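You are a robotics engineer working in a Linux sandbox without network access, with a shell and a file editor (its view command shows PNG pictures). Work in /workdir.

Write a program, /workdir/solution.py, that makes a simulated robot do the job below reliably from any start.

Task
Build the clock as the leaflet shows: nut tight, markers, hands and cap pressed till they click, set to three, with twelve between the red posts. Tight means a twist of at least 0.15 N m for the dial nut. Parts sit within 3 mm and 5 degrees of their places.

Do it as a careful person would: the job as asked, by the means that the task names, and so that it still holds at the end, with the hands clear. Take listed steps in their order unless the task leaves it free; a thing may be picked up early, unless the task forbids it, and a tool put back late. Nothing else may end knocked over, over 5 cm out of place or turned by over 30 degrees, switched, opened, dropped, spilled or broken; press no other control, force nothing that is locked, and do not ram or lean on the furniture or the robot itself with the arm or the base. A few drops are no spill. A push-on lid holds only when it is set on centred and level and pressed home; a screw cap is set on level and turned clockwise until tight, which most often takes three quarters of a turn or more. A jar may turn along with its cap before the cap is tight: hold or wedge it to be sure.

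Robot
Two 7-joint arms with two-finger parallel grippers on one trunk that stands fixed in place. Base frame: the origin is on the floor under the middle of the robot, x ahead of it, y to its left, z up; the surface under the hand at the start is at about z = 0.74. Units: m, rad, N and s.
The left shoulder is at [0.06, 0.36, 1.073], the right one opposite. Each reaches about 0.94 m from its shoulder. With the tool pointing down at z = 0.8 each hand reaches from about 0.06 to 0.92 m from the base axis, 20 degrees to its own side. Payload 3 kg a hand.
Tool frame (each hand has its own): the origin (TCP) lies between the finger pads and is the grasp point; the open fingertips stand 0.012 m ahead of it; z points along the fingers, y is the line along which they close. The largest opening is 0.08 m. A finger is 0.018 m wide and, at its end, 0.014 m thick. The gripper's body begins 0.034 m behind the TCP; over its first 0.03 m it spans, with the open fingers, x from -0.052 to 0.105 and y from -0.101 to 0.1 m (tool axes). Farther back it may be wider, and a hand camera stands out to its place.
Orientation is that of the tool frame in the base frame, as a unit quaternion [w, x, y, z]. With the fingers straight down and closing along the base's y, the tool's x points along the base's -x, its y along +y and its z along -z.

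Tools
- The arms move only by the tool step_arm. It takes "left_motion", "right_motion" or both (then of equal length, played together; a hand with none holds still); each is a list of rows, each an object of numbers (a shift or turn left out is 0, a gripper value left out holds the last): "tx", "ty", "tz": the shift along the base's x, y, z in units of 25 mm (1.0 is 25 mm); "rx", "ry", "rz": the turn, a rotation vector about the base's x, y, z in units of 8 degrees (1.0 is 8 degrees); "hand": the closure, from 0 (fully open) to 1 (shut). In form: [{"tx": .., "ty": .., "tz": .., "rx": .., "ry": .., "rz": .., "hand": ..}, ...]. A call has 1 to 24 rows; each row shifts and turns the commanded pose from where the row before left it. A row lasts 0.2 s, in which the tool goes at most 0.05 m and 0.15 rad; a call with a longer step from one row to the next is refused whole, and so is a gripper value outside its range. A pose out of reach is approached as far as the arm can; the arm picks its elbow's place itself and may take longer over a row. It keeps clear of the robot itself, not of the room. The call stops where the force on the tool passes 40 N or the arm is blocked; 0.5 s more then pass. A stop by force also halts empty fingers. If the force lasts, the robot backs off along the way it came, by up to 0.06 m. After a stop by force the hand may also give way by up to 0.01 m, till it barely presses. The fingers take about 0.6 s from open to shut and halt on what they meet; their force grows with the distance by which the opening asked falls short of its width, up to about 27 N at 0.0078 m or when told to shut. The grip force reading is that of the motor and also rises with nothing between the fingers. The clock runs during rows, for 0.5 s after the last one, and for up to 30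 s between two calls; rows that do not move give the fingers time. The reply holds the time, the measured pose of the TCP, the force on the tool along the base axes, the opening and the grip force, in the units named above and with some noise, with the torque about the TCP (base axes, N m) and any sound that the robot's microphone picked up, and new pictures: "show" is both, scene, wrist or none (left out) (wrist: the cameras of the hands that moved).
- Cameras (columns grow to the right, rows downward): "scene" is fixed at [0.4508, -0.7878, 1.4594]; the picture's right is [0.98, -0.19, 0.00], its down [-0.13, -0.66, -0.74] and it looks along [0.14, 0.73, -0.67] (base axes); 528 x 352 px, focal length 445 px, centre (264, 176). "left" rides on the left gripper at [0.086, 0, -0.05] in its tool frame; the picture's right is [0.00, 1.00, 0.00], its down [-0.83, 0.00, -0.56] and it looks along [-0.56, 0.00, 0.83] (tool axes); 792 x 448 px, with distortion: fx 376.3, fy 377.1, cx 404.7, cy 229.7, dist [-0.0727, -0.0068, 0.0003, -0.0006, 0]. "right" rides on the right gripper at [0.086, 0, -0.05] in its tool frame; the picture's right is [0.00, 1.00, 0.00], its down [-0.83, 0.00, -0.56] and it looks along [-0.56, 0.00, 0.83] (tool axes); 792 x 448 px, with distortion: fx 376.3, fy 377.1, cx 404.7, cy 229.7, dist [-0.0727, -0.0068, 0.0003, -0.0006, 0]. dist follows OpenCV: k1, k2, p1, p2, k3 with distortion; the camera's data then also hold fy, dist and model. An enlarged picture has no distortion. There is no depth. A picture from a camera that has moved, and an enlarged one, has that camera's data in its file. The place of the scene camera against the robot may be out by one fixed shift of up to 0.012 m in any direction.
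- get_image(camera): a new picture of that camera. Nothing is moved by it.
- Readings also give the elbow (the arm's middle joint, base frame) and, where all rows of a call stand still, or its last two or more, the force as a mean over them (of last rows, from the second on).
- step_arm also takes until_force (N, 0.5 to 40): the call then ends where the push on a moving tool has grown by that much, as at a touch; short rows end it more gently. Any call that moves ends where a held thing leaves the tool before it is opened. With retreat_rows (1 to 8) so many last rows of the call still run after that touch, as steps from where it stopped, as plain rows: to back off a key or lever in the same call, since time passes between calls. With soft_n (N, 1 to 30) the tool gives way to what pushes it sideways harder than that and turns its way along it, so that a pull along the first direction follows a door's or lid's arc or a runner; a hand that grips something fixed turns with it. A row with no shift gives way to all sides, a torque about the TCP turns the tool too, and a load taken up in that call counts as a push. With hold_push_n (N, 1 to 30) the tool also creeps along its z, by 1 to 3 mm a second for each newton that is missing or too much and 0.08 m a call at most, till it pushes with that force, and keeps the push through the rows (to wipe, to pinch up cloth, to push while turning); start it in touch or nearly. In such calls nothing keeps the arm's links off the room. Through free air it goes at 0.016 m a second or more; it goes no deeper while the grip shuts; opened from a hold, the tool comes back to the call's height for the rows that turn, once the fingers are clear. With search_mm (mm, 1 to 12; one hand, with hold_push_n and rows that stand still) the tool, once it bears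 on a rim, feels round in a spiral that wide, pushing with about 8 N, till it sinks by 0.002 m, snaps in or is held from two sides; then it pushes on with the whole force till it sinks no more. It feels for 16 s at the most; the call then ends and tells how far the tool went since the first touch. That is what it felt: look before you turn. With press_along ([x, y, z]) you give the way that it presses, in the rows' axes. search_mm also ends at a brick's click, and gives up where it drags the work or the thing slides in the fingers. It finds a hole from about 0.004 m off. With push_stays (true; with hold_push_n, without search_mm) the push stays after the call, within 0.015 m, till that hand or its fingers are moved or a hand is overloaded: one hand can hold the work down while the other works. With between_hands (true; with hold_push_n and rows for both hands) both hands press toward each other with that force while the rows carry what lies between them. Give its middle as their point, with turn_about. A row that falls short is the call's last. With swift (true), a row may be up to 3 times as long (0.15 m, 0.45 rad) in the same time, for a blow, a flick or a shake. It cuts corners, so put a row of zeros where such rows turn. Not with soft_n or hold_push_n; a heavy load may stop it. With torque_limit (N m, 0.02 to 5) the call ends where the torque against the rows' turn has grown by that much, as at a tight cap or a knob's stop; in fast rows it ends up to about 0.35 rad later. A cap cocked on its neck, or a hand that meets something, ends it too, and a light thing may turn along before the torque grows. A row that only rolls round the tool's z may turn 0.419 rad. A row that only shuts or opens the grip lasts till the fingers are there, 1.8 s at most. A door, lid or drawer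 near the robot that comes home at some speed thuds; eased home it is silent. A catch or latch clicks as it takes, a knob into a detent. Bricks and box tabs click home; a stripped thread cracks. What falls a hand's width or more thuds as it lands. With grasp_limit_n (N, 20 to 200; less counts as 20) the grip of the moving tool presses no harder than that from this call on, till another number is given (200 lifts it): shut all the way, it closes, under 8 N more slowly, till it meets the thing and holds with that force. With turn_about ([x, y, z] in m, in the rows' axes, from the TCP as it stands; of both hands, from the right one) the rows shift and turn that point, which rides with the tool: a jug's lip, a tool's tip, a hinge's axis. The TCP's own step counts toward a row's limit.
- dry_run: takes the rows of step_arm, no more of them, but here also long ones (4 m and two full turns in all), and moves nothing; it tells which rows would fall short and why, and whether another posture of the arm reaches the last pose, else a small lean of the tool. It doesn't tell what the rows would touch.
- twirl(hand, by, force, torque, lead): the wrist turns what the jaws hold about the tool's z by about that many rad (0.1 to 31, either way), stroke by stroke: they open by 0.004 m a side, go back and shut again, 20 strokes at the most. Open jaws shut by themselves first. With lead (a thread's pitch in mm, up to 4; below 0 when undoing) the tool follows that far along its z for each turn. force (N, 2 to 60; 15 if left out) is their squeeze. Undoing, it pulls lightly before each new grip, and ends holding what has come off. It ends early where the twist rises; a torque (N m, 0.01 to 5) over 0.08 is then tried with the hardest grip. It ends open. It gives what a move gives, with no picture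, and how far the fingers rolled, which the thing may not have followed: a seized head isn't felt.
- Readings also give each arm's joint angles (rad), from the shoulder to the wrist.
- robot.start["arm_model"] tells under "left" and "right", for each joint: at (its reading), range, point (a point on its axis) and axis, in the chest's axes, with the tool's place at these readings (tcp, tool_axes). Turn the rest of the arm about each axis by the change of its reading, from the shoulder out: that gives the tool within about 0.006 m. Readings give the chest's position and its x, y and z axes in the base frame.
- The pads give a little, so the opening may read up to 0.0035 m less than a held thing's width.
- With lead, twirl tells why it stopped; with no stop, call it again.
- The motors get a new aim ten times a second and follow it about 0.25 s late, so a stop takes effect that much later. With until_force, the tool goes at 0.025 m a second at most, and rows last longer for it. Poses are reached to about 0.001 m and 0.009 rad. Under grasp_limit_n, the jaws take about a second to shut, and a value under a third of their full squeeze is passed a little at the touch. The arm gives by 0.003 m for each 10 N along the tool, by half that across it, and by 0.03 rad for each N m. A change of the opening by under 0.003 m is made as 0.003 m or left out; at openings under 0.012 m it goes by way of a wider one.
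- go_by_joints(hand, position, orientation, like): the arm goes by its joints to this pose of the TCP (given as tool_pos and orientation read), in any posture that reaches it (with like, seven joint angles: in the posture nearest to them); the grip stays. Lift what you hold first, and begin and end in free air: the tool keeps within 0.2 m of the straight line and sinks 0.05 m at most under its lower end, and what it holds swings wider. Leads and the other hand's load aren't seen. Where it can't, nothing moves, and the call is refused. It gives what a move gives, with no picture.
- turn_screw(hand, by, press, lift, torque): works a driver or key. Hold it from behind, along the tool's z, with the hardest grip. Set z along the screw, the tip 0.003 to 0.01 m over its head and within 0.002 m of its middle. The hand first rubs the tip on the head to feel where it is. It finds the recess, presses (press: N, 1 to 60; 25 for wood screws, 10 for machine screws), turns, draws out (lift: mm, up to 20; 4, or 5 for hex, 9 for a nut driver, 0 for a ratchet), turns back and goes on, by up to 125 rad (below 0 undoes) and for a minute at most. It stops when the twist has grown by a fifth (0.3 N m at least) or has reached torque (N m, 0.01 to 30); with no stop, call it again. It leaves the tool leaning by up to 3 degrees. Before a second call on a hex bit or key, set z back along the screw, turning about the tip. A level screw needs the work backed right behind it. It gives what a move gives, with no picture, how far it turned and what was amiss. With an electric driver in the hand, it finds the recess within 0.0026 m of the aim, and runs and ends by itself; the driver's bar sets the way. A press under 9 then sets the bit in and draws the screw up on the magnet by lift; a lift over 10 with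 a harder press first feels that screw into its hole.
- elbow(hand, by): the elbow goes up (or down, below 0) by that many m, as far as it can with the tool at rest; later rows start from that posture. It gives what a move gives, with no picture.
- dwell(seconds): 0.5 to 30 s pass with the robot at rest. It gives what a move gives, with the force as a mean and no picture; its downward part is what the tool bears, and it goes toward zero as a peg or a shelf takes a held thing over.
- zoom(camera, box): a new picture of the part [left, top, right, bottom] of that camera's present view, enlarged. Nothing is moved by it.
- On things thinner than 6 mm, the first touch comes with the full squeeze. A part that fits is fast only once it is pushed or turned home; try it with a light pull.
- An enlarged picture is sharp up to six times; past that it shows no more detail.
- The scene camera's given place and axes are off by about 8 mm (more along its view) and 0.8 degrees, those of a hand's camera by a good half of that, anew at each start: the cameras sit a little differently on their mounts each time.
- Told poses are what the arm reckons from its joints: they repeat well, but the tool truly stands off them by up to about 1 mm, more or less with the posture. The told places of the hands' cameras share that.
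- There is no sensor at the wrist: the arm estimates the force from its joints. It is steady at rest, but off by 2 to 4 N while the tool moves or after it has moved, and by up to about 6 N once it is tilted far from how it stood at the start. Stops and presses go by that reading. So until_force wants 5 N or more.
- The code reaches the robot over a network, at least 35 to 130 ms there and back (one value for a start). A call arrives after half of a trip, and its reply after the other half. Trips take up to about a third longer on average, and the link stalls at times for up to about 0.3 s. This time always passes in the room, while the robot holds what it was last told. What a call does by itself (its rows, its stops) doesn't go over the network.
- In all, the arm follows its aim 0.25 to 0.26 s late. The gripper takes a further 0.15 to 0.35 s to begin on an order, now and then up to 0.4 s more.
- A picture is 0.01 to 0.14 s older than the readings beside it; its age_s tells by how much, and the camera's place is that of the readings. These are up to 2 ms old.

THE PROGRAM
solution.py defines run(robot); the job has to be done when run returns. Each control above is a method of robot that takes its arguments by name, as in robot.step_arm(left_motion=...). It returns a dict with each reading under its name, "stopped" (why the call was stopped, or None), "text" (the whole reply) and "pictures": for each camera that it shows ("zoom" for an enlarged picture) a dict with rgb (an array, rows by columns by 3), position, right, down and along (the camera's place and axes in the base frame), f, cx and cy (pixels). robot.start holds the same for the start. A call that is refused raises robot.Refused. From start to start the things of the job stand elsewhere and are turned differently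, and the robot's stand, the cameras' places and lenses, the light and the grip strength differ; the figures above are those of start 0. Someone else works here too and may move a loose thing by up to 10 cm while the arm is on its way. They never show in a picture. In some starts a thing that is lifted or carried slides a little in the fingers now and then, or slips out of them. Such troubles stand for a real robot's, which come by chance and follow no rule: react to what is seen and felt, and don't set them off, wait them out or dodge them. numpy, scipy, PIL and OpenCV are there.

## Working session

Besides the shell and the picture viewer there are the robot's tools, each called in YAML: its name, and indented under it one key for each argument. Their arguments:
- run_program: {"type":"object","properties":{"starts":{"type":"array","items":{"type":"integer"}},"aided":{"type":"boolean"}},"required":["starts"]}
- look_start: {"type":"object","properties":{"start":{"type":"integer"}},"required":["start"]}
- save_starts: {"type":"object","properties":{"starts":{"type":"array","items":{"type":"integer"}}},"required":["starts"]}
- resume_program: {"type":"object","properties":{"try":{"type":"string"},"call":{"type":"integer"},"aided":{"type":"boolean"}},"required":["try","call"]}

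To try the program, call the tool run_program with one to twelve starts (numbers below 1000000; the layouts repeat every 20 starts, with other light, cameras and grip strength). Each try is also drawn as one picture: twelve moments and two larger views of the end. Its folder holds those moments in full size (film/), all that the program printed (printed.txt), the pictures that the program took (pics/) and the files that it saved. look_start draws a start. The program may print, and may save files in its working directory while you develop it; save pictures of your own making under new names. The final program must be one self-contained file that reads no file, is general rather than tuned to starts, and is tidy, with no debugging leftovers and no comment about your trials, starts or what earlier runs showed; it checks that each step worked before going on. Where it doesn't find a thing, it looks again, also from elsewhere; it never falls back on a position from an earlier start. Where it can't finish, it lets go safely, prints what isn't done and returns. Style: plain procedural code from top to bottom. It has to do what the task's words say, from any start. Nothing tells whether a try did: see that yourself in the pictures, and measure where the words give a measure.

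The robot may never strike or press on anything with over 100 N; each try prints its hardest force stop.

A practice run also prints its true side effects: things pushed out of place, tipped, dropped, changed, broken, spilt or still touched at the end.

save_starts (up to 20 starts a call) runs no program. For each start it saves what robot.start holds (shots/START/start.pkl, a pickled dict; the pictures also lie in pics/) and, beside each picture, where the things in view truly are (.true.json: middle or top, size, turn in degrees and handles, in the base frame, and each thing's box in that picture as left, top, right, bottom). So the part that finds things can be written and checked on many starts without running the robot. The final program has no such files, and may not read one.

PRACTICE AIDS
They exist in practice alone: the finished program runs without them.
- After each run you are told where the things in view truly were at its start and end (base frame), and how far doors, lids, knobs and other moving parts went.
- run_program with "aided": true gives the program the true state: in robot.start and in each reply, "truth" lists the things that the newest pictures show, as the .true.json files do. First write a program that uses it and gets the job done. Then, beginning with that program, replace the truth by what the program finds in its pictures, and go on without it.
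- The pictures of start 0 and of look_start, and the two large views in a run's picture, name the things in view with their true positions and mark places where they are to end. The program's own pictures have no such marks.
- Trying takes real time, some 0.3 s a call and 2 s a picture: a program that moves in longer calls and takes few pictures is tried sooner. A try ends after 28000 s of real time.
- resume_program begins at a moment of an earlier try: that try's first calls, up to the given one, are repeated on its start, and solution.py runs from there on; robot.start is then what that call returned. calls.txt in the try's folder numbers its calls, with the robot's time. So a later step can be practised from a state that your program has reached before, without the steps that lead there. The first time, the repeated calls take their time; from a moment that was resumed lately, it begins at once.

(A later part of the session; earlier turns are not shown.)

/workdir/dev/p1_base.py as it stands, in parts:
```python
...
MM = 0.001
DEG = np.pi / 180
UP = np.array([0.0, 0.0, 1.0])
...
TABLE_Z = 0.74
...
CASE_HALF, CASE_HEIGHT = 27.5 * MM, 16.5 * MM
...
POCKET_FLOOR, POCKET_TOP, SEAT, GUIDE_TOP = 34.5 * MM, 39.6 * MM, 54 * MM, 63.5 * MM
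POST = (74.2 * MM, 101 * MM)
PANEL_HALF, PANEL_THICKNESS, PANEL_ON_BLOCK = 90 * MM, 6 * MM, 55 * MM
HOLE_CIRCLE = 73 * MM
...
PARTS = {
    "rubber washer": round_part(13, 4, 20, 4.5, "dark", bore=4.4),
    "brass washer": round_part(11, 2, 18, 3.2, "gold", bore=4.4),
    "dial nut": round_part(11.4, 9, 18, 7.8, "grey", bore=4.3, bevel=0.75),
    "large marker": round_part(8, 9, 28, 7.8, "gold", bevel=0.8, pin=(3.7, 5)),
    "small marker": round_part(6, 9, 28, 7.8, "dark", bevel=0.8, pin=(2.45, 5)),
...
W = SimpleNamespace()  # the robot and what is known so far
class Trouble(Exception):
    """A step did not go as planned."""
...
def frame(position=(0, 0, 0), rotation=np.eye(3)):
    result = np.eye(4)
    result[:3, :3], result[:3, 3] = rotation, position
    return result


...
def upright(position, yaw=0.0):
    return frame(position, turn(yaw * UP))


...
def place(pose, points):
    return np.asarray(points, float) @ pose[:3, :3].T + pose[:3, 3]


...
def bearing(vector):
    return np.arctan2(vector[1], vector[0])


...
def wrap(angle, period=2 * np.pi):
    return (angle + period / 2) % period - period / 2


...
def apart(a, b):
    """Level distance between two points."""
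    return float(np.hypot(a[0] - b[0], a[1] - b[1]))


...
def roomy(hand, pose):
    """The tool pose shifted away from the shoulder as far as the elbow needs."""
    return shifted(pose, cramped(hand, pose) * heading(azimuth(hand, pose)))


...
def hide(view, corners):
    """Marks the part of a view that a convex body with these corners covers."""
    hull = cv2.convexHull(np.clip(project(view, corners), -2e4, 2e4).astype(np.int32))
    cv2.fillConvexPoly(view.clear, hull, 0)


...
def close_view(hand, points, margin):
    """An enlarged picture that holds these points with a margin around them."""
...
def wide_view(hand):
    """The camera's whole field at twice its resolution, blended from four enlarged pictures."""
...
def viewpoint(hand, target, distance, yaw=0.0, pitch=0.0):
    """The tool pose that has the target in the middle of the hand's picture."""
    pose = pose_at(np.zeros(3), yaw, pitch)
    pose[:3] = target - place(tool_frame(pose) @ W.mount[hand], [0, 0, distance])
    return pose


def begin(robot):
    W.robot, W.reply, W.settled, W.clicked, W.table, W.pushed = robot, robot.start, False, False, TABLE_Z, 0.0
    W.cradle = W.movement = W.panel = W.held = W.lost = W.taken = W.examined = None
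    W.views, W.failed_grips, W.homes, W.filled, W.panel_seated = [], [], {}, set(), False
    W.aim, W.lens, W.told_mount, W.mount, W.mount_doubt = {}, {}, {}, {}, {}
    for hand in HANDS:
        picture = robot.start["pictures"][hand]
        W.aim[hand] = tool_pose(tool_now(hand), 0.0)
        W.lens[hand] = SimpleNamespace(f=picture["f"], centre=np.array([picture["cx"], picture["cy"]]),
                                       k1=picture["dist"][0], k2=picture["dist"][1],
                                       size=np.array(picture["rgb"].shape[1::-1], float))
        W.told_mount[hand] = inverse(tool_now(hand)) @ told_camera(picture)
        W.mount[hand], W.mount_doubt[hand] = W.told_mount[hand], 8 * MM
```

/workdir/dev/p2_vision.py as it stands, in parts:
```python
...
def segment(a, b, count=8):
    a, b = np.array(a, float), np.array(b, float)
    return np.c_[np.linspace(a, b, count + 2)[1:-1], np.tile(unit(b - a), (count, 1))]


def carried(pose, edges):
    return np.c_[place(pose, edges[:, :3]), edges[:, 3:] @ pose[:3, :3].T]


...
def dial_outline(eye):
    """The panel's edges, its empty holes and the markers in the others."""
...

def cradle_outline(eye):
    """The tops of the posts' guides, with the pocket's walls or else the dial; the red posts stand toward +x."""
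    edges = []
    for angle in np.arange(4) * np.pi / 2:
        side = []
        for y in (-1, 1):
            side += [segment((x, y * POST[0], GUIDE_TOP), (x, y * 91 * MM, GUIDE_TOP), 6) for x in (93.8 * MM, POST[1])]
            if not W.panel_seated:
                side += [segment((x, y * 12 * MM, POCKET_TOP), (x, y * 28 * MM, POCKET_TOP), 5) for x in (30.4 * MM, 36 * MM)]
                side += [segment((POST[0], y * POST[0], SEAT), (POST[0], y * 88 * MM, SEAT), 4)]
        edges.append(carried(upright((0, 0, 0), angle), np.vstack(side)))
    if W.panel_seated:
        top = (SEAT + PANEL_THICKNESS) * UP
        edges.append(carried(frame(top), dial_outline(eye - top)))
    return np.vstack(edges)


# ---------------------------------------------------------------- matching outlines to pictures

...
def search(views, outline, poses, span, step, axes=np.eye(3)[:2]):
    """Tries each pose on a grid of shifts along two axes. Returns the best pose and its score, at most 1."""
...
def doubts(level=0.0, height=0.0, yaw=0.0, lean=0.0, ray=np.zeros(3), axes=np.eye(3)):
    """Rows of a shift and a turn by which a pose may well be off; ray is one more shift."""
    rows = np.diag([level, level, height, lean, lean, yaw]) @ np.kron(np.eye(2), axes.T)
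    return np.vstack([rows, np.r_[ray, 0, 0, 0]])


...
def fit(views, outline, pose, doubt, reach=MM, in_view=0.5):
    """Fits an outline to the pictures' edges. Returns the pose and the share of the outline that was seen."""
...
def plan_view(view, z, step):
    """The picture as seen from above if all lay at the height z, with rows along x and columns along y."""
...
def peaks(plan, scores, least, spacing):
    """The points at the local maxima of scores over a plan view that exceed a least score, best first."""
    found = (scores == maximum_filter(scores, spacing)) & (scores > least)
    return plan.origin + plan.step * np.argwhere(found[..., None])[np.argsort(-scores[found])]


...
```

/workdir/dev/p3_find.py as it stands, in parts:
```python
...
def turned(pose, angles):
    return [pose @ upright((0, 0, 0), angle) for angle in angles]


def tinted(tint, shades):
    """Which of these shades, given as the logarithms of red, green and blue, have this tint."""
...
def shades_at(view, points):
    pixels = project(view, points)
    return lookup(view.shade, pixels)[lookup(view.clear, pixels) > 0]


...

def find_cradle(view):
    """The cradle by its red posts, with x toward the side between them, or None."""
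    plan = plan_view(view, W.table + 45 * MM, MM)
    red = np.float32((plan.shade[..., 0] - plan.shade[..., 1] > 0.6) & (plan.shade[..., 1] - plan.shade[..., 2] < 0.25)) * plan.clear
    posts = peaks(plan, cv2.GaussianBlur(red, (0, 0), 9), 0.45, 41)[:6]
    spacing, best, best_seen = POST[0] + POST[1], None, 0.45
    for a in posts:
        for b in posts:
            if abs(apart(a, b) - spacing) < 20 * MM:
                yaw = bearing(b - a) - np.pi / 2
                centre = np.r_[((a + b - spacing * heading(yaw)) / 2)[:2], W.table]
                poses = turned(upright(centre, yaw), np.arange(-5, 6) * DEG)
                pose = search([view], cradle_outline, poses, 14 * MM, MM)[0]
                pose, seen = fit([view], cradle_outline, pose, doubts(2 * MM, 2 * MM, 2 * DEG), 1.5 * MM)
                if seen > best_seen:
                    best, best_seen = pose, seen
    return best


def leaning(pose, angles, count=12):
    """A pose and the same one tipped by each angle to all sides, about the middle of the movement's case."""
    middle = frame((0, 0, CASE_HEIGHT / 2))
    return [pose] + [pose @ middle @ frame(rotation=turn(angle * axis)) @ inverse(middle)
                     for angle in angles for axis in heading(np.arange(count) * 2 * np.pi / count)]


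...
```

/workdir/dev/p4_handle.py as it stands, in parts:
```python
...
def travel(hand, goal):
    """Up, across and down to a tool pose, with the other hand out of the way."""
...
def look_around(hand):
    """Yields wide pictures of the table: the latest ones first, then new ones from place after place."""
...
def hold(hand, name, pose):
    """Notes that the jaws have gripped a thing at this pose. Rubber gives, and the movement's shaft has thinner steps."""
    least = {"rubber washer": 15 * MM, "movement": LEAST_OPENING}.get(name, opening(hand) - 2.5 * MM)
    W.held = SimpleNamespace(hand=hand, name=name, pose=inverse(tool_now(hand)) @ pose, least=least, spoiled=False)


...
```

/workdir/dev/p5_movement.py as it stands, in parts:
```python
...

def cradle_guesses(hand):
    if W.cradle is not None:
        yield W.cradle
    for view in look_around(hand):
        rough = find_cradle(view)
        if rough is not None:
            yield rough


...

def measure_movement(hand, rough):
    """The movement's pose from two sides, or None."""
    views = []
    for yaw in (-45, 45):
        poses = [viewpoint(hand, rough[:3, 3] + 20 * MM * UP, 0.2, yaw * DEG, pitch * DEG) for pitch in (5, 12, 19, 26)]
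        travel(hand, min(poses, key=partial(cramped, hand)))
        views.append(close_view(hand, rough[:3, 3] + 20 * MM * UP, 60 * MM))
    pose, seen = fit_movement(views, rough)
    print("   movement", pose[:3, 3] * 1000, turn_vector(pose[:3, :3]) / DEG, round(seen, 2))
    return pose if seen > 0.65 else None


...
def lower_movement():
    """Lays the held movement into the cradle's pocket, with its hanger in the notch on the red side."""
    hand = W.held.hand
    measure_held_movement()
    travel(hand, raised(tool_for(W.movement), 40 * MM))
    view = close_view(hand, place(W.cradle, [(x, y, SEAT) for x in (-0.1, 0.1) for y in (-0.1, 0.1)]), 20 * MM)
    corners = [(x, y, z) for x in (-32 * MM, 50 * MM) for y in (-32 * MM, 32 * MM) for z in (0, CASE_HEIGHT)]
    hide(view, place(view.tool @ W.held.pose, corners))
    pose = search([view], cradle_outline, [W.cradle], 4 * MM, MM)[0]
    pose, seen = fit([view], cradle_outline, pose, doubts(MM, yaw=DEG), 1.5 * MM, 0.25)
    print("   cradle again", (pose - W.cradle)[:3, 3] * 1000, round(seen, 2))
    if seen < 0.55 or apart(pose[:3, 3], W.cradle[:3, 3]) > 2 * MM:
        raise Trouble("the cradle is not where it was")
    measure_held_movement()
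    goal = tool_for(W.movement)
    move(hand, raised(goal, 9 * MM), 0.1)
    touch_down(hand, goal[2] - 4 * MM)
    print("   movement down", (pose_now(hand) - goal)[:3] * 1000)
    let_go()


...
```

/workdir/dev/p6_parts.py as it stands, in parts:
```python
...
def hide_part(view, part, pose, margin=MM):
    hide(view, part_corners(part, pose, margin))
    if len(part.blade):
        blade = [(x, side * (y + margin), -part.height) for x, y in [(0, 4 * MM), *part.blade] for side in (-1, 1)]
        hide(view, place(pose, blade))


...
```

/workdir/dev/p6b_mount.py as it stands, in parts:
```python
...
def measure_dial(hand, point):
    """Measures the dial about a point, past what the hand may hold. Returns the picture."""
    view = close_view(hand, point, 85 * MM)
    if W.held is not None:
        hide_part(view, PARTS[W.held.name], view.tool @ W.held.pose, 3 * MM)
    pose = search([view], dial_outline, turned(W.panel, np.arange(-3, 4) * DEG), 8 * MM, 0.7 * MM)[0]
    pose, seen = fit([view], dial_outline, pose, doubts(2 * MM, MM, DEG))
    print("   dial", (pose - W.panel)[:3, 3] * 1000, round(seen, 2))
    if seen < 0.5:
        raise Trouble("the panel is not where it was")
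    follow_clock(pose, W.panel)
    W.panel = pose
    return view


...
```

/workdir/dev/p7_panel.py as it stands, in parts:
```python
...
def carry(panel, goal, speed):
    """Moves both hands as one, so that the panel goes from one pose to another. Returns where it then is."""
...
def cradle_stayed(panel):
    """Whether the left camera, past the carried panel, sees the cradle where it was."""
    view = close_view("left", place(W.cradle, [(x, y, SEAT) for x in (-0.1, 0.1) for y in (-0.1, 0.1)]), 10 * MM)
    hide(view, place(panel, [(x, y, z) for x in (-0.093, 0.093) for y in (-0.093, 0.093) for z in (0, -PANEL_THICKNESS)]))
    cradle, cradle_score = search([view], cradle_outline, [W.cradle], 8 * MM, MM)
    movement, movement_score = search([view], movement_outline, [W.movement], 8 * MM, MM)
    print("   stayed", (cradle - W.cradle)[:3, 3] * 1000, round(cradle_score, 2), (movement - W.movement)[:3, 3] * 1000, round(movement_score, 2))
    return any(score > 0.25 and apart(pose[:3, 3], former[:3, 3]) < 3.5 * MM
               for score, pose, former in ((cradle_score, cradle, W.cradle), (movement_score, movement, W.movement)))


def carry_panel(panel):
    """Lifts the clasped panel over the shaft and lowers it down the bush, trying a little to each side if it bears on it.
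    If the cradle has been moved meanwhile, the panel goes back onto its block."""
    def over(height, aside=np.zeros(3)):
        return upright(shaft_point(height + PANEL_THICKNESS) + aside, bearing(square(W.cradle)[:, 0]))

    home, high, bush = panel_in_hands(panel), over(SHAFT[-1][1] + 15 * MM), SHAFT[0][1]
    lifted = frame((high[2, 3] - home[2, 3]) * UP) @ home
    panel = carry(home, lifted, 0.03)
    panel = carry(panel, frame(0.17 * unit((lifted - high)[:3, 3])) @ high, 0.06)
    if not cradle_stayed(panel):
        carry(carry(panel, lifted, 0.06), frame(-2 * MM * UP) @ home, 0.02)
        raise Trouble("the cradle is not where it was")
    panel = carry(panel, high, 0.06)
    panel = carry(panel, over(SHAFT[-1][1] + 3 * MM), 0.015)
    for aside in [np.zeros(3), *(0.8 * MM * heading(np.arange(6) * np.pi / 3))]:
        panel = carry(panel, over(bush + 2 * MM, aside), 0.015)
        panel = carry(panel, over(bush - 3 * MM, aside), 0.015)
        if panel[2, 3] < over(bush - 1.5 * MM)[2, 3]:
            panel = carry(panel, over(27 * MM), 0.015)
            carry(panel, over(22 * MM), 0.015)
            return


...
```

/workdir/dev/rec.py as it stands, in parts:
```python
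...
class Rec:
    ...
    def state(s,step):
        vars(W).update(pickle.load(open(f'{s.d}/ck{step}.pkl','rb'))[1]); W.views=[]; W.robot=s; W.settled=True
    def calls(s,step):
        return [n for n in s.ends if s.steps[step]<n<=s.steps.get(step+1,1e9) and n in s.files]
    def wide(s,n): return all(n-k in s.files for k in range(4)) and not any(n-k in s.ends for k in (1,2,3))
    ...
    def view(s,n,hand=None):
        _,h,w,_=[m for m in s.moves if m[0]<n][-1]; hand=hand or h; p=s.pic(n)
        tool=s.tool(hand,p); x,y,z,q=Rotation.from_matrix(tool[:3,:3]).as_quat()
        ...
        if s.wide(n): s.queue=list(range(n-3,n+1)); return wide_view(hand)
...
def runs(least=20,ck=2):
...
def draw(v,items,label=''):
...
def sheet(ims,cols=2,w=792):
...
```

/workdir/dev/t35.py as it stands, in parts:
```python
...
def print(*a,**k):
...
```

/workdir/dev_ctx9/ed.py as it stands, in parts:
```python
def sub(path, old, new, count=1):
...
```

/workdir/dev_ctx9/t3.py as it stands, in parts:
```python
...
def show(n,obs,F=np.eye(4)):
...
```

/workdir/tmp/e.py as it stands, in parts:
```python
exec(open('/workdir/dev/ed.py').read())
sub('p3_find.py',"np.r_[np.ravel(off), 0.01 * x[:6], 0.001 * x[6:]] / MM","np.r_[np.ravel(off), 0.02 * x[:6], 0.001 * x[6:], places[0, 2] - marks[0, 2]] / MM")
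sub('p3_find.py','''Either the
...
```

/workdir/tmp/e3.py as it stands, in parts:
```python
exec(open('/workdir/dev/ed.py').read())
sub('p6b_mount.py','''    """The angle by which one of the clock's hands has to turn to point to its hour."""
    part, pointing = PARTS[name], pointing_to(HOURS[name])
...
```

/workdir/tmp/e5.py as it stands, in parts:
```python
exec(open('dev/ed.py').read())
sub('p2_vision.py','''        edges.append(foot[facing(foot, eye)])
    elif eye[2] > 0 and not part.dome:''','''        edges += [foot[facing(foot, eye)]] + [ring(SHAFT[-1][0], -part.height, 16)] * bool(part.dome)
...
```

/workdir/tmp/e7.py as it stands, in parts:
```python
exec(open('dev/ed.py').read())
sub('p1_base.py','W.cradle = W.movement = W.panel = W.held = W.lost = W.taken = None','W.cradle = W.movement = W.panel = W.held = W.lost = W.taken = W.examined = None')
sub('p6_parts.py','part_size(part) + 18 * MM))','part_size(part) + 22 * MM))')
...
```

View /workdir/tmp/a.png

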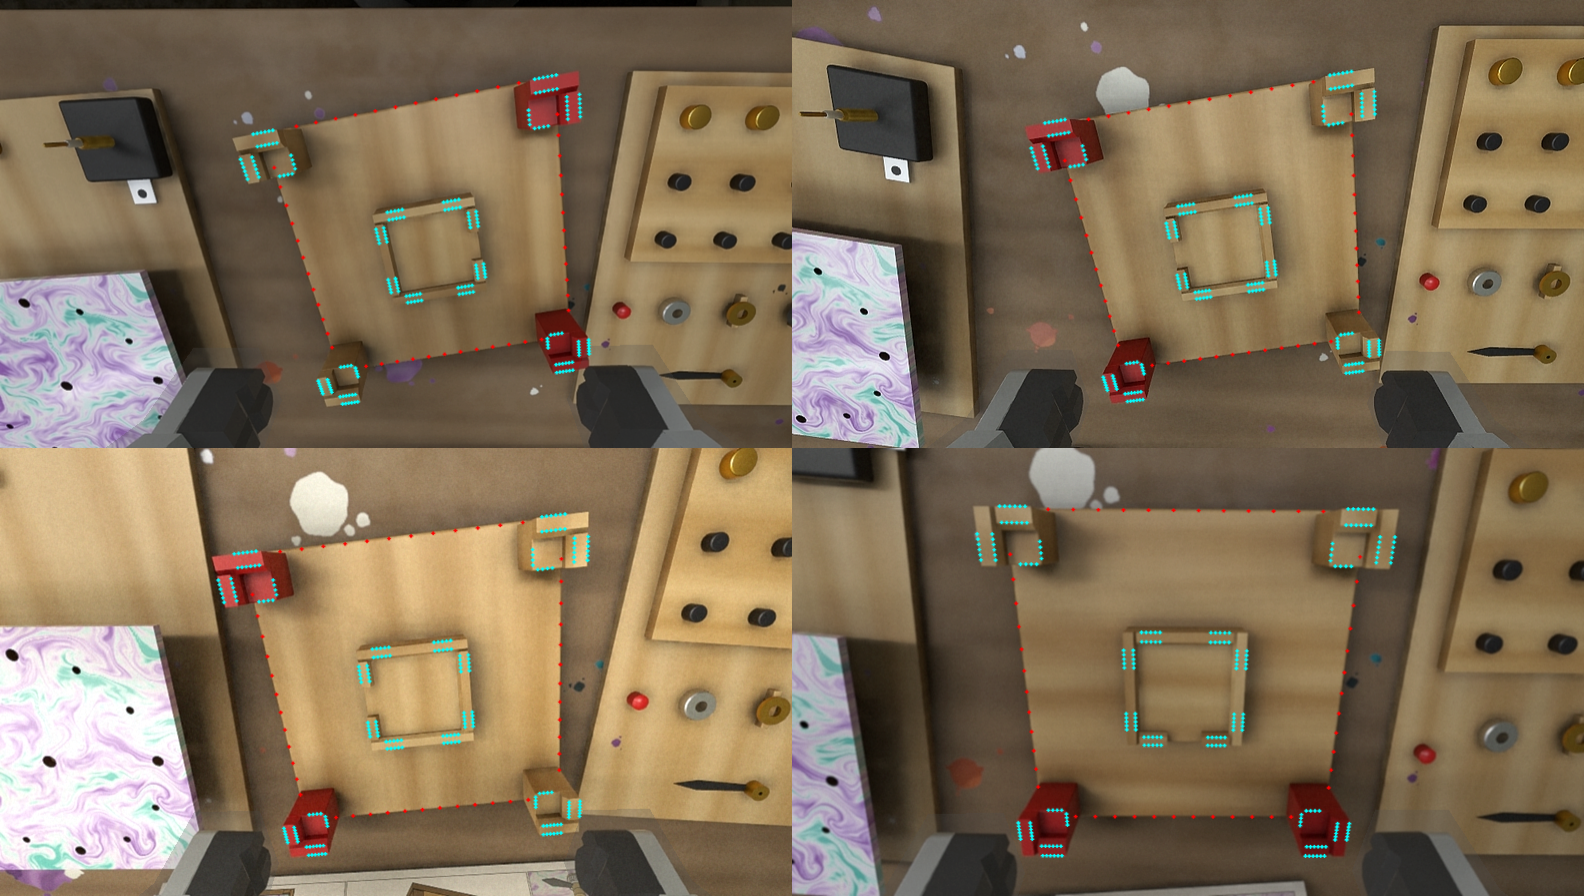

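```bash
cd /workdir; cat > dev/t38.py <<'E'
exec(open('/workdir/dev/rec.py').read())
ims=[]
def base(half,top,eye):
    out=[]
    for a in np.arange(4)*np.pi/2: out.append(carried(upright((0,0,0),a),segment((half,-.06,top),(half,.06,top),12)))
    return np.vstack(out)
for run in ('055_start121','055_start136','055_start132','047_start80'):
    r=Rec(run); r.state(3)
    vs=[r.view(n) for n in r.calls(2)+r.calls(1) if r.wide(n)]
    c=W.cradle
    n=[n for n in r.calls(2) if not r.wide(n)][0]; vs.append(r.view(n))
    sc={(h,t):round(sum(search([v],partial(base,h*MM,t*MM),[c],0.6*MM,0.3*MM)[1] for v in vs),2) for h in np.arange(98,107,.5) for t in np.arange(10,36,1.)}
    best=sorted(sc,key=lambda k:-sc[k])[:5]; print(run,len(vs),[(float(k[0]),float(k[1]),float(sc[k])) for k in best])
    for v in vs[:1]: ims.append(draw(v,[(cradle_outline,c),(partial(base,best[0][0]*MM,best[0][1]*MM),c)]))
sheet(ims[:4])
E
time python3 dev/t38.py
```

```text
055_start121 2 [(102.5, 19.0, 1.87), (103.0, 18.0, 1.87), (102.0, 20.0, 1.83), (103.0, 17.0, 1.82), (102.5, 18.0, 1.81)]
055_start136 2 [(102.0, 20.0, 1.78), (102.5, 19.0, 1.77), (102.5, 20.0, 1.76), (102.0, 21.0, 1.69), (103.0, 18.0, 1.68)]
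055_start132 3 [(102.5, 20.0, 2.81), (102.5, 21.0, 2.77), (103.0, 20.0, 2.76), (102.0, 21.0, 2.73), (103.0, 19.0, 2.73)]
047_start80 6 [(102.5, 20.0, 5.09), (103.0, 20.0, 5.02), (103.0, 19.0, 4.88), (102.5, 21.0, 4.87), (102.0, 21.0, 4.83)]
real	0m6.757s
user	0m6.491s
sys	0m0.491s
```

View /workdir/tmp/a.png

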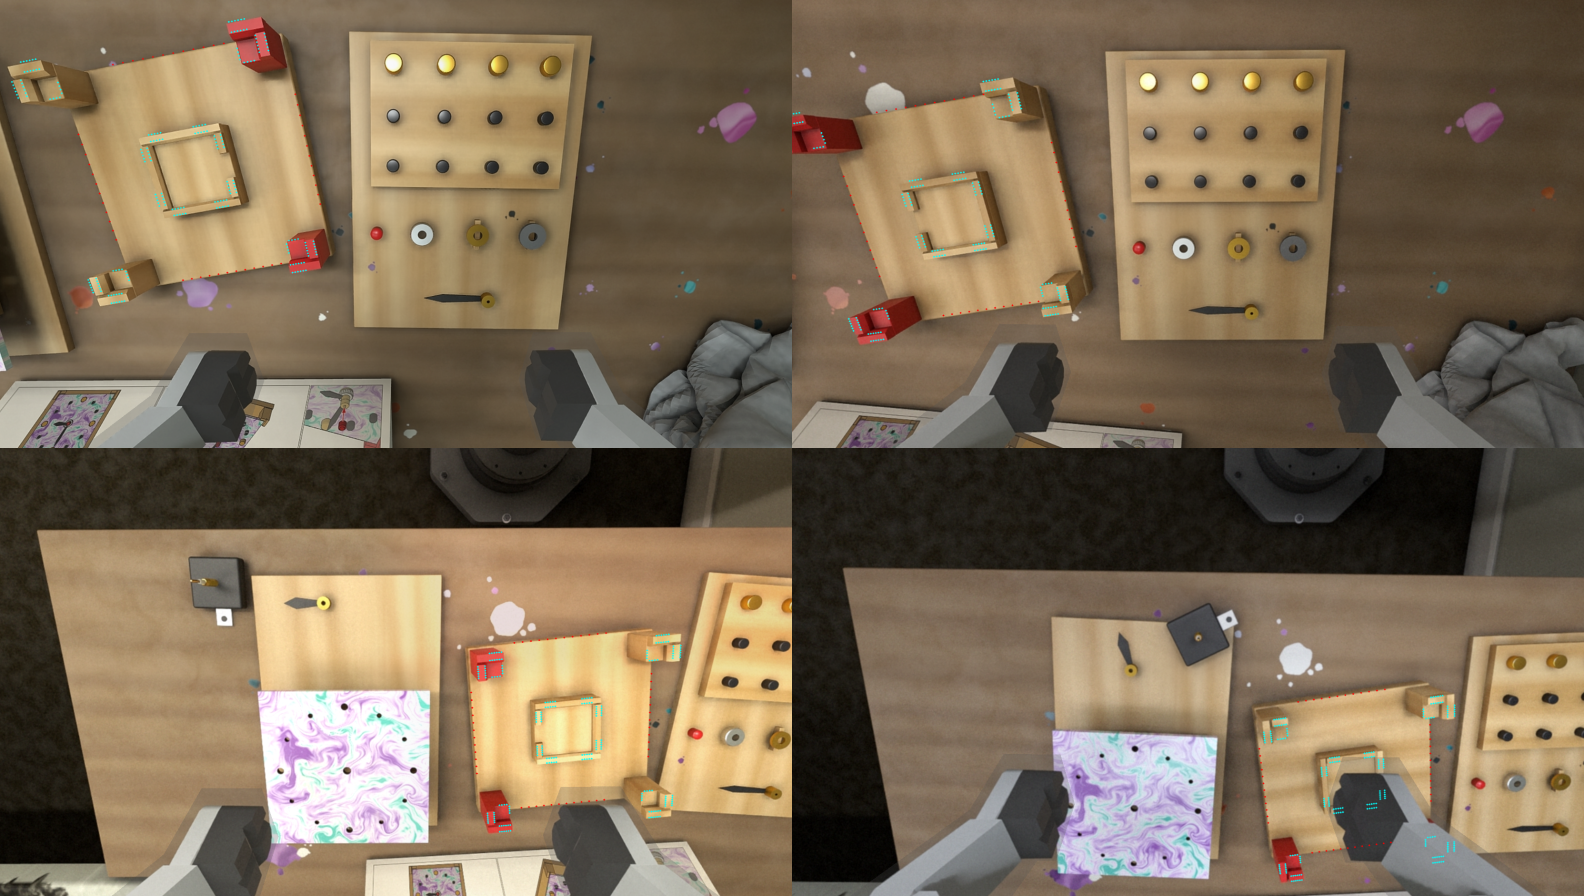

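```bash
cd /workdir; cat dev/ed.py; cat > /tmp/e1.py <<'E'
exec(open('/workdir/dev/ed.py').read())
import os; os.chdir('/workdir/dev')
sub('p1_base.py','POST = (74.2 * MM, 101 * MM)\n','POST, BASE_HALF, BASE_TOP = (74.2 * MM, 101 * MM), 102.5 * MM, 20 * MM\n')
s=open('p2_vision.py').read()
a=s.index('def cradle_outline(eye):'); b=s.index('# ---------------------------------------------------------------- matching outlines')
s=s[:a]+'''def fourfold(edges):
    return np.vstack([carried(upright((0, 0, 0), angle), np.vstack(edges)) for angle in np.arange(4) * np.pi / 2])


def guides_outline(eye):
    """The tops of the guides on the cradle's posts, which stay in view whatever it bears."""
    return fourfold([segment((x, y * POST[0], GUIDE_TOP), (x, y * 91 * MM, GUIDE_TOP), 6)
                     for x in (93.8 * MM, POST[1]) for y in (-1, 1)])


def cradle_outline(eye):
    """The bare cradle: its base, the pocket's walls and the posts."""
    edges = [segment((BASE_HALF, -60 * MM, BASE_TOP), (BASE_HALF, 60 * MM, BASE_TOP), 14)]
    for y in (-1, 1):
        edges += [segment((x, y * 12 * MM, POCKET_TOP), (x, y * 28 * MM, POCKET_TOP), 5) for x in (30.4 * MM, 36 * MM)]
        edges += [segment((POST[0], y * POST[0], SEAT), (POST[0], y * 88 * MM, SEAT), 4)]
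    return np.vstack([guides_outline(eye), fourfold(edges)])


def clock_outline(eye):
    """The cradle with the panel in it."""
    top = (SEAT + PANEL_THICKNESS) * UP
    return np.vstack([guides_outline(eye), carried(frame(top), dial_outline(eye - top))])


'''+s[b:]
open('p2_vision.py','w').write(s)
s=open('p3_find.py').read()
a=s.index('def find_cradle(view):'); b=s.index('def leaning(')
s=s[:a]+'''def toward_red(view, pose):
    """The cradle's pose turned by quarters, so that its x points between the red posts."""
    tops = [(x * MM, side * y * MM, GUIDE_TOP) for x, y in ((97, 79), (97, 87), (79, 97), (87, 97)) for side in (-1, 1)]
    return max(turned(pose, np.arange(4) * np.pi / 2),
               key=lambda option: (tinted("red", shades_at(view, place(option, tops))) - 0.5).sum())


def fit_cradle(view, poses, span, height):
    """Fits the cradle near one of these poses, given how far off its height may be. Also returns the share that was seen."""
    fits = []
    for outline in [clock_outline] if W.panel_seated else [cradle_outline] + [guides_outline] * W.panel_carried:
        pose = search([view], outline, poses, span, span / 8)[0]
        pose = search([view], outline, turned(pose, np.arange(-3, 4) * DEG), 3 * MM, MM)[0]
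        fits.append(fit([view], outline, pose, doubts(2 * MM, height, 2 * DEG), 1.5 * MM, 0.4))
    pose, seen = max(fits, key=lambda item: item[1])
    return toward_red(view, pose), seen


def find_cradle(view):
    """The cradle by either of its red posts, or None."""
    plan = plan_view(view, W.table + 45 * MM, MM)
    red = np.float32(tinted("red", plan.shade)) * plan.clear
    best, best_seen = None, 0.5
    for post in peaks(plan, cv2.GaussianBlur(red, (0, 0), 9), 0.4, 41)[:4]:
        poses = [upright(np.r_[post[:2], W.table], yaw) @ frame(-np.mean(POST) * np.array([1, 1, 0]))
                 for yaw in np.arange(0, 360, 2) * DEG]
        pose, seen = fit_cradle(view, poses, 14 * MM, 2 * MM)
        if seen > best_seen:
            best, best_seen = pose, seen
    return best


'''+s[b:]
open('p3_find.py','w').write(s)
sub('p1_base.py','''    W.robot, W.reply, W.settled, W.clicked, W.table, W.pushed = robot, robot.start, False, False, TABLE_Z, 0.0
''','''    W.robot, W.reply, W.table, W.pushed = robot, robot.start, TABLE_Z, 0.0
    W.settled = W.clicked = W.panel_carried = W.panel_seated = False
''')
sub('p1_base.py','''    W.views, W.failed_grips, W.homes, W.filled, W.panel_seated = [], [], {}, set(), False
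''','''    W.views, W.failed_grips, W.homes, W.filled = [], [], {}, set()
''')
s=open('p5_movement.py').read()
a=s.index('def cradle_guesses(hand):'); b=s.index('def measure_movement(')
s=s[:a]+'''def hide_held(view):
    """Masks what the hand may hold. Returns the picture."""
    if W.held is not None and W.held.hand == view.hand:
        pose = view.tool @ W.held.pose
        if W.held.name == "movement":
            hide(view, place(pose, [(x, y, z) for x in (-32 * MM, 50 * MM) for y in (-32 * MM, 32 * MM) for z in (0, CASE_HEIGHT)]))
        else:
            hide_part(view, PARTS[W.held.name], pose, 3 * MM)
    return view


def cradle_view(hand, pose):
    return hide_held(close_view(hand, place(pose, [(x, y, SEAT) for x in (-0.1, 0.1) for y in (-0.1, 0.1)]), 20 * MM))


def cradle_guesses(hand):
    """Yields where the cradle was, then what a wide look from there shows, then what looks from elsewhere show."""
    if W.cradle is not None:
        yield W.cradle
        W.views = [wide_view(hand)]
    for view in look_around(hand):
        rough = find_cradle(hide_held(view))
        if rough is not None:
            yield rough


def measure_cradle(hand):
    """Takes a close look at the cradle, and looks around for it if it is not where it was. What it bears moves with it."""
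    for rough in cradle_guesses(hand):
        travel(hand, roomy(hand, viewpoint(hand, rough[:3, 3] + 30 * MM * UP, 0.27, 0.0, 15 * DEG)))
        poses = turned(upright(np.r_[rough[:2, 3], W.table], bearing(rough[:, 0])), np.arange(-4, 5) * DEG)
        pose, seen = fit_cradle(cradle_view(hand, rough), poses, 8 * MM, 0.3 * MM)
        print("   cradle", pose[:3, 3] * 1000, round(bearing(pose[:, 0]) / DEG, 1), round(seen, 2))
        if seen > 0.5:
            W.cradle = pose
            W.movement = pose @ frame(POCKET_FLOOR * UP)
            W.panel = pose @ frame((SEAT + PANEL_THICKNESS) * UP)
            return
    raise Trouble("the cradle was not found")


'''+s[b:]
open('p5_movement.py','w').write(s)
sub('p5_movement.py','''    view = close_view(hand, place(W.cradle, [(x, y, SEAT) for x in (-0.1, 0.1) for y in (-0.1, 0.1)]), 20 * MM)
    corners = [(x, y, z) for x in (-32 * MM, 50 * MM) for y in (-32 * MM, 32 * MM) for z in (0, CASE_HEIGHT)]
    hide(view, place(view.tool @ W.held.pose, corners))
''','''    view = cradle_view(hand, W.cradle)
''')
sub('p6b_mount.py','''    view = close_view(hand, point, 85 * MM)
    if W.held is not None:
        hide_part(view, PARTS[W.held.name], view.tool @ W.held.pose, 3 * MM)
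''','''    view = hide_held(close_view(hand, point, 85 * MM))
''')
sub('p7_panel.py','''    view = close_view("left", place(W.cradle, [(x, y, SEAT) for x in (-0.1, 0.1) for y in (-0.1, 0.1)]), 10 * MM)
''','''    view = cradle_view("left", W.cradle)
''')
sub('p7_panel.py','''    panel = carry(panel, high, 0.06)
''','''    W.panel_carried = True
    panel = carry(panel, high, 0.06)
''')
sub('rec.py',"W.views=[]; W.robot=s","W.views=[]; W.panel_carried=step>4; W.robot=s")
E
python3 /tmp/e1.py
cat > dev/t39.py <<'E'
exec(open('/workdir/dev/rec.py').read())
import collections
ims=[]; C=collections.Counter(); T=0
for run in runs(ck=3)[int(sys.argv[1])::int(sys.argv[2])]:
    r=Rec(run); out=[]
    if 2 not in r.steps: continue
    try:
        r.state(3); c=W.cradle.copy()
        for n in r.calls(0)[:1]+r.calls(1)[:1]+[n for n in r.calls(2) if r.wide(n)][:3]:
            v=r.view(n); t=time.time(); p=find_cradle(v); T=max(T,time.time()-t)
            if p is None: out.append('-'); C['none']+=1; ims.append(draw(v,[(cradle_outline,c)],run+' %d'%n)); continue
            d=apart(p[:3,3],c[:3,3])*1000; a=wrap(bearing(p[:,0])-bearing(c[:,0]))/DEG
            out.append('%.0f/%.0f'%(d,a)); ok=d<8 and abs(wrap(a*DEG,np.pi/2))<3*DEG; C['ok' if ok else 'bad']+=1
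            if not ok: ims.insert(0,draw(v,[(cradle_outline,c),(cradle_outline,p)],run+' %d'%n))
        n=[n for n in r.calls(2) if not r.wide(n)][0]; v=r.view(n)
        p,seen=fit_cradle(v,turned(c@upright((.004,-.003,0),np.pi/2+.03),np.arange(-4,5)*DEG),8*MM,.3*MM)
        print(run,out,'close',(p-c)[:3,3]*1000,round(wrap(bearing(p[:,0])-bearing(c[:,0]))/DEG,1),round(seen,2))
    except Exception as e: print(run,'ERR',repr(e))
print(C,T); sheet(ims[:9],3,528)
E
time python3 dev/t39.py 0 2
```

```text
def sub(path, old, new, count=1):
    path='/workdir/dev/'+path; s=open(path).read()
    assert old in s, (path, old[:60])
    open(path,'w').write(s.replace(old,new,count))
def between(path, a, b, new):
    path='/workdir/dev/'+path; s=open(path).read(); i=s.index(a); j=s.index(b,i+1) if b else len(s)
    open(path,'w').write(s[:i]+new+s[j:])
026_start21 ['0/1', '1/-0'] close [ 0.09  0.21 -0.12] -0.0 0.94
026_start24 ['1/0', '1/-0', '0/-0'] close [-0.04  0.14 -0.28] -0.0 0.97
026_start27 ['4/-91', '1/-0', '1/-0'] close [ 0.03  0.13 -0.16] -0.0 0.97
026_start30 ['4/-1', '0/-0'] close [ 0.08 -0.13  0.04] -0.0 1.0
026_start32 ['1/0', '0/0'] close [ 0.08 -0.2  -0.13] -0.0 0.98
029_start35 ['1/0', '1/-0'] close [ 0.14 -0.04 -0.09] 0.0 0.98
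029_start37 ['4/0', '1/1', '3/0', '-', '3/0'] close [-0.37  0.01 -0.21] -0.0 0.93
029_start39 ['0/-0', '1/-0', '0/-0', '0/-0', '0/-0'] close [ 0.3   0.15 -0.44] -0.2 0.97
029_start47 ['1/0', '1/0', '1/0'] close [ 0.14 -0.07  0.04] 0.0 0.95
032_start50 ['0/-0', '1/-0'] close [ 0.11  0.01 -0.15] -0.0 0.95
040_start55 ['0/-0', '3/-0'] close [-0.15  0.05 -0.17] -0.0 0.98
040_start57 ['1/0', '4/-1', '1/0', '-', '1/0'] close [ 0.18 -0.03 -0.21] 0.0 0.92
040_start61 ['0/-0', '0/0'] close [ 0.39  0.13 -0.19] -0.0 0.98
040_start65 ['0/0', '1/0'] close [ 0.08  0.03 -0.29] -0.0 0.98
040_start70 ['1/-0', '1/0'] close [ 0.24  0.06 -0.15] -0.0 0.96
042_start67 ['0/0', '2/-90', '0/0'] close [-0.14  0.17 -0.3 ] -0.0 0.95
047_start82 ['1/-0', '1/0'] close [-0.31 -0.26 -0.21] -0.0 0.95
047_start86 ['0/-0', '1/0', '0/-0'] close [-0.07  0.11 -0.02] 0.0 0.97
047_start89 ['2/-0', '0/-90'] close [-0.45  0.02 -0.25] -0.0 0.98
047_start92 ['1/-0', '2/-0', '1/-0'] close [ 0.02 -0.58 -0.31] -0.1 0.97
047_start99 ['1/-0', '1/1'] close [-0.01  0.26 -0.3 ] 0.0 0.98
051_start103 ['2/-0', '1/0', '2/-0'] close [ 0.1  -0.19  0.02] -0.0 0.98
051_start108 ['1/-0', '1/-90', '1/-0'] close [-0.02  0.05 -0.18] 0.0 0.94
051_start110 ['0/-0', '1/-0'] close [ 0.08  0.12 -0.05] -0.0 0.96
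051_start116 ['0/-0', '1/0'] close [-0.14 -0.06 -0.21] -0.0 0.96
051_start119 ['0/0', '2/-0'] close [ 0.26 -0.08 -0.04] 0.0 0.94
055_start121 ['0/-0', '1/0'] close [ 0.16 -0.26  0.06] -0.0 0.98
055_start126 ['1/-0', '9/1'] close [ 0.23 -0.    0.04] 0.0 0.97
055_start129 ['1/0', '0/-90'] close [ 0.12 -0.13 -0.12] -0.0 0.99
055_start134 ['4/0', '0/-1', '3/-0', '3/-0', '-'] close [ 0.24 -0.27 -0.09] -0.0 0.96
055_start139 ['2/0', '2/0'] close [ 0.11 -0.13 -0.09] -0.0 0.89
Counter({'ok': 78, 'none': 3, 'bad': 1}) 1.2220385074615479
real	1m42.769s
user	1m38.941s
sys	0m2.604s
```

```bash
cd /workdir; cat > dev/t40.py <<'E'
exec(open('/workdir/dev/rec.py').read())
ims=[]
r=Rec('055_start120'); r.state(2)
for n in [n for n in r.calls(2) if r.wide(n)][:4]:
    v=r.view(n); p=find_cradle(v); print(120,n,None if p is None else (p[:3,3]*1000,bearing(p[:,0])/DEG)); ims.append(draw(v,[] if p is None else [(cradle_outline,p)],'120 %d'%n))
print(open('/workdir/runs/055_start125/printed.txt').read()[:2500])
print(open('/workdir/runs/055_start134/printed.txt').read()[-2500:])
sheet(ims,2)
E
python3 dev/t40.py
```

```text
120 62 (array([ 660.23, -115.91,  739.43]), np.float64(9.198252446319561))
120 68 None
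120 74 (array([ 659.94, -115.65,  739.25]), np.float64(9.140711842061007))
120 80 (array([ 659.85, -116.15,  739.72]), np.float64(9.134698936059351))
movement: the movement could not be gripped
movement: the movement could not be gripped
movement: the movement could not be gripped
movement: the cradle is not where it was
movement: the cradle was not found
movement: the cradle was not found
GAVE UP movement

panel: the panel is not between the hands
panel: the cradle was not found
panel: the cradle was not found
panel: the cradle was not found
panel: the cradle was not found
panel: the cradle was not found
GAVE UP panel
```

View /workdir/tmp/a.png

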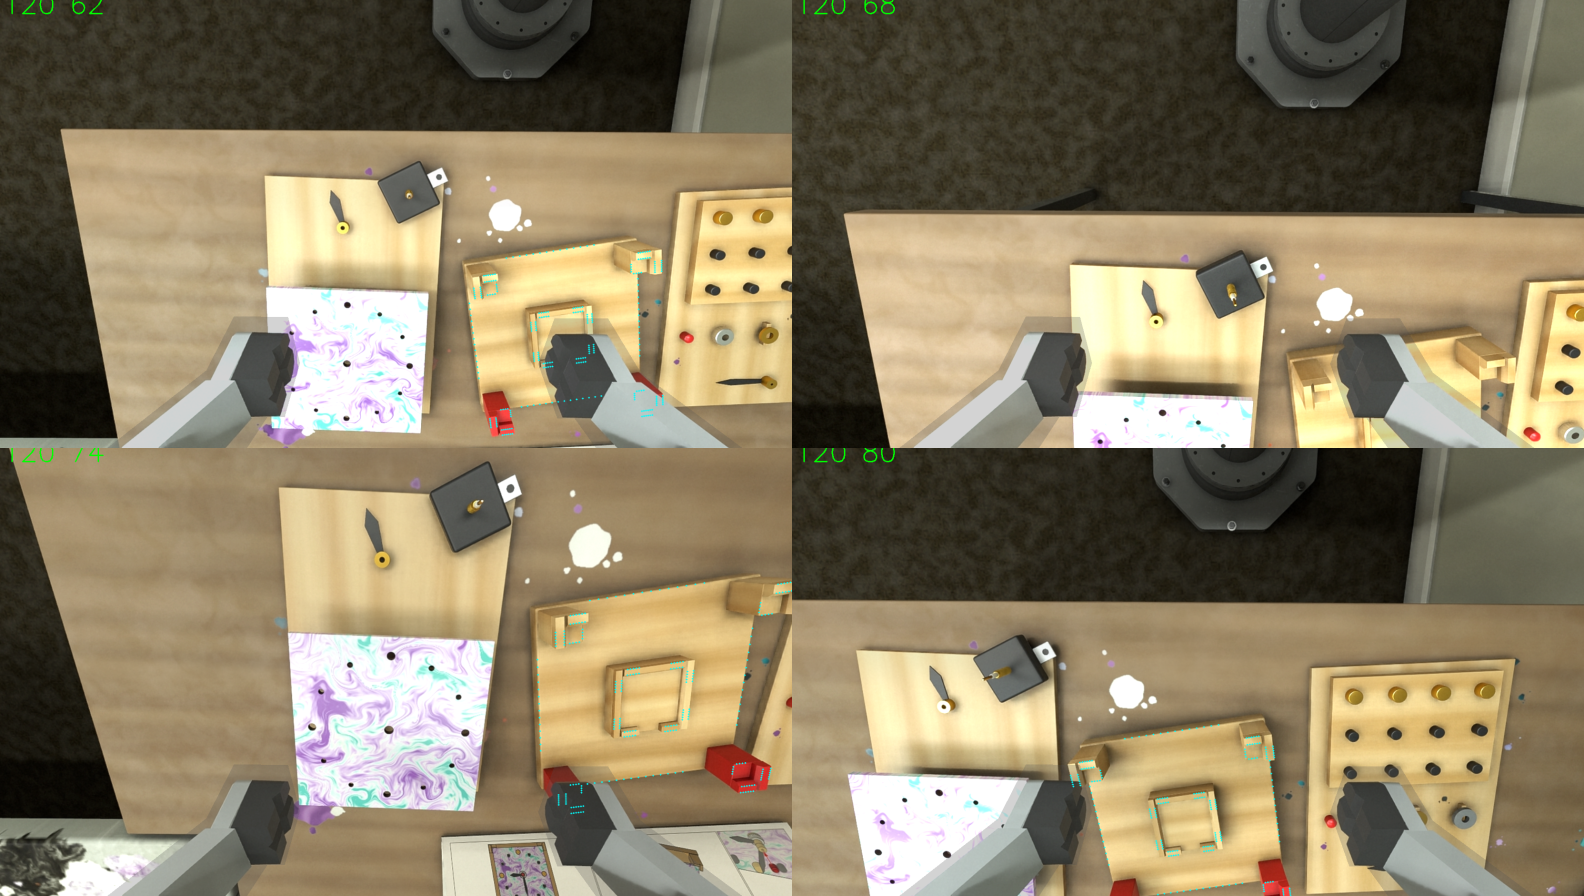

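```bash
cd /workdir; grep -n -E "cradle|TROUBLE|rouble|carried|== step" runs/055_start134/log.txt | sed -n 1,60p | cut -c1-170; grep -n -E "cradle|rouble|movement|== step" runs/055_start125/log.txt | cut -c1-170 | head -50
```

```text
1:== step 0 right camera's calibration call 1 real 0 elbow y 0.36
15:== step 1 left camera's calibration call 29 real 22 elbow y 0.36
30:== step 2 movement call 58 real 53 elbow y 0.39
35:   cradle [593.42 -46.81 740.07] 1.6 0.95
66:   cradle again [ 0.87 -0.58  0.  ] 0.88
79:== step 3 rubber washer call 140 real 403 elbow y 0.36
112:== step 4 panel call 171 real 452 elbow y 0.36
131:   carried [ 584.06 -328.78  797.91] [-0.67 -1.2   2.32] [ 0.12 -0.33  0.9 ] 0.82
146:   carried [ 585.35 -328.29  798.85] [ 0.63 -0.71  3.27] [-0.54 -0.42  0.87] 0.61
148:   carried [ 585.32 -327.41  854.07] [-0.02  0.88 -1.5 ] [-1.11 -0.51  0.88] 0.61
150:   carried [ 588.23 -216.45  855.56] [-0.57  0.29 -0.01] [0.51 0.03 1.68] 0.61
153:   carried [593.96 -47.19 855.92] [-0.09 -0.37  0.35] [0.29 0.11 1.89] 0.61
155:   carried [594.05 -46.78 843.3 ] [-0.    0.04 -0.27] [0.04 0.23 1.76] 0.61
157:   carried [594.3  -46.75 821.23] [0.25 0.06 1.86] [-0.19 -0.09  1.86] 0.61
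159:   carried [595.99 -45.71 815.56] [1.94 1.11 1.19] [-1.07  0.16  3.7 ] 0.28
162:Trouble with the panel: the panel is not between the hands
169:   cradle [593.78 -46.21 740.33] 0.6 0.45
182:Trouble with the panel: the cradle was not found
185:   cradle [593.96 -46.35 740.33] 0.7 0.44
195:Trouble with the panel: the cradle was not found
201:   cradle [593.99 -46.5  740.29] 0.7 0.43
214:Trouble with the panel: the cradle was not found
217:   cradle [593.91 -46.2  740.32] 0.7 0.43
227:Trouble with the panel: the cradle was not found
233:   cradle [594.77 -48.05 740.52] 0.3 0.45
246:Trouble with the panel: the cradle was not found
248:== step 5 end call 533
1:== step 0 right camera's calibration call 1 real 0 elbow y 0.35
13:== step 1 left camera's calibration call 27 real 27 elbow y 0.36
27:== step 2 movement call 55 real 53 elbow y 0.36
31:   cradle [682.02 -63.25 740.35] -170.9 0.69
35:   movement [ 467.19 -313.79  752.13] [-14.65 -10.   106.66] 0.74
40:Trouble with the movement: the movement could not be gripped
46:   cradle [681.43 -65.59 740.51] -170.9 0.77
52:   movement [ 467.14 -313.97  752.78] [-15.13  -9.4  106.33] 0.69
57:Trouble with the movement: the movement could not be gripped
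63:   cradle [681.64 -66.03 740.49] -170.9 0.75
69:   movement [ 467.21 -313.17  750.86] [-13.38 -11.09 106.84] 0.72
74:Trouble with the movement: the movement could not be gripped
80:   cradle [681.51 -66.01 740.48] -170.9 0.75
86:   movement [ 467.66 -312.13  749.29] [-12.97 -11.57 107.09] 0.78
95:   held movement [ 1.9  -0.04  3.39] [-0.5   0.15  0.13] 0.78
99:   cradle again [-0.37 -0.87  0.  ] 0.5
100:Trouble with the movement: the cradle is not where it was
103:   cradle [680.41 -61.98 740.29] -169.9 0.4
106:   cradle [680.71 -64.8  740.25] -170.0 0.37
109:   cradle [676.51 -62.14 740.25] -167.4 0.38
116:   cradle [676.57 -61.96 740.24] -167.4 0.36
123:   cradle [676.38 -61.9  740.23] -167.4 0.35
124:Trouble with the movement: the cradle was not found
126:   cradle [680.7  -64.68 740.27] -170.0 0.37
129:   cradle [672.58 -66.52 740.17] -170.0 0.26
132:   cradle [676.53 -61.79 740.24] -167.4 0.4
139:   cradle [682.08 -63.11 740.26] -171.0 0.43
149:   cradle [682.05 -63.04 740.23] -170.9 0.43
150:Trouble with the movement: the cradle was not found
158:== step 3 end call 317
```

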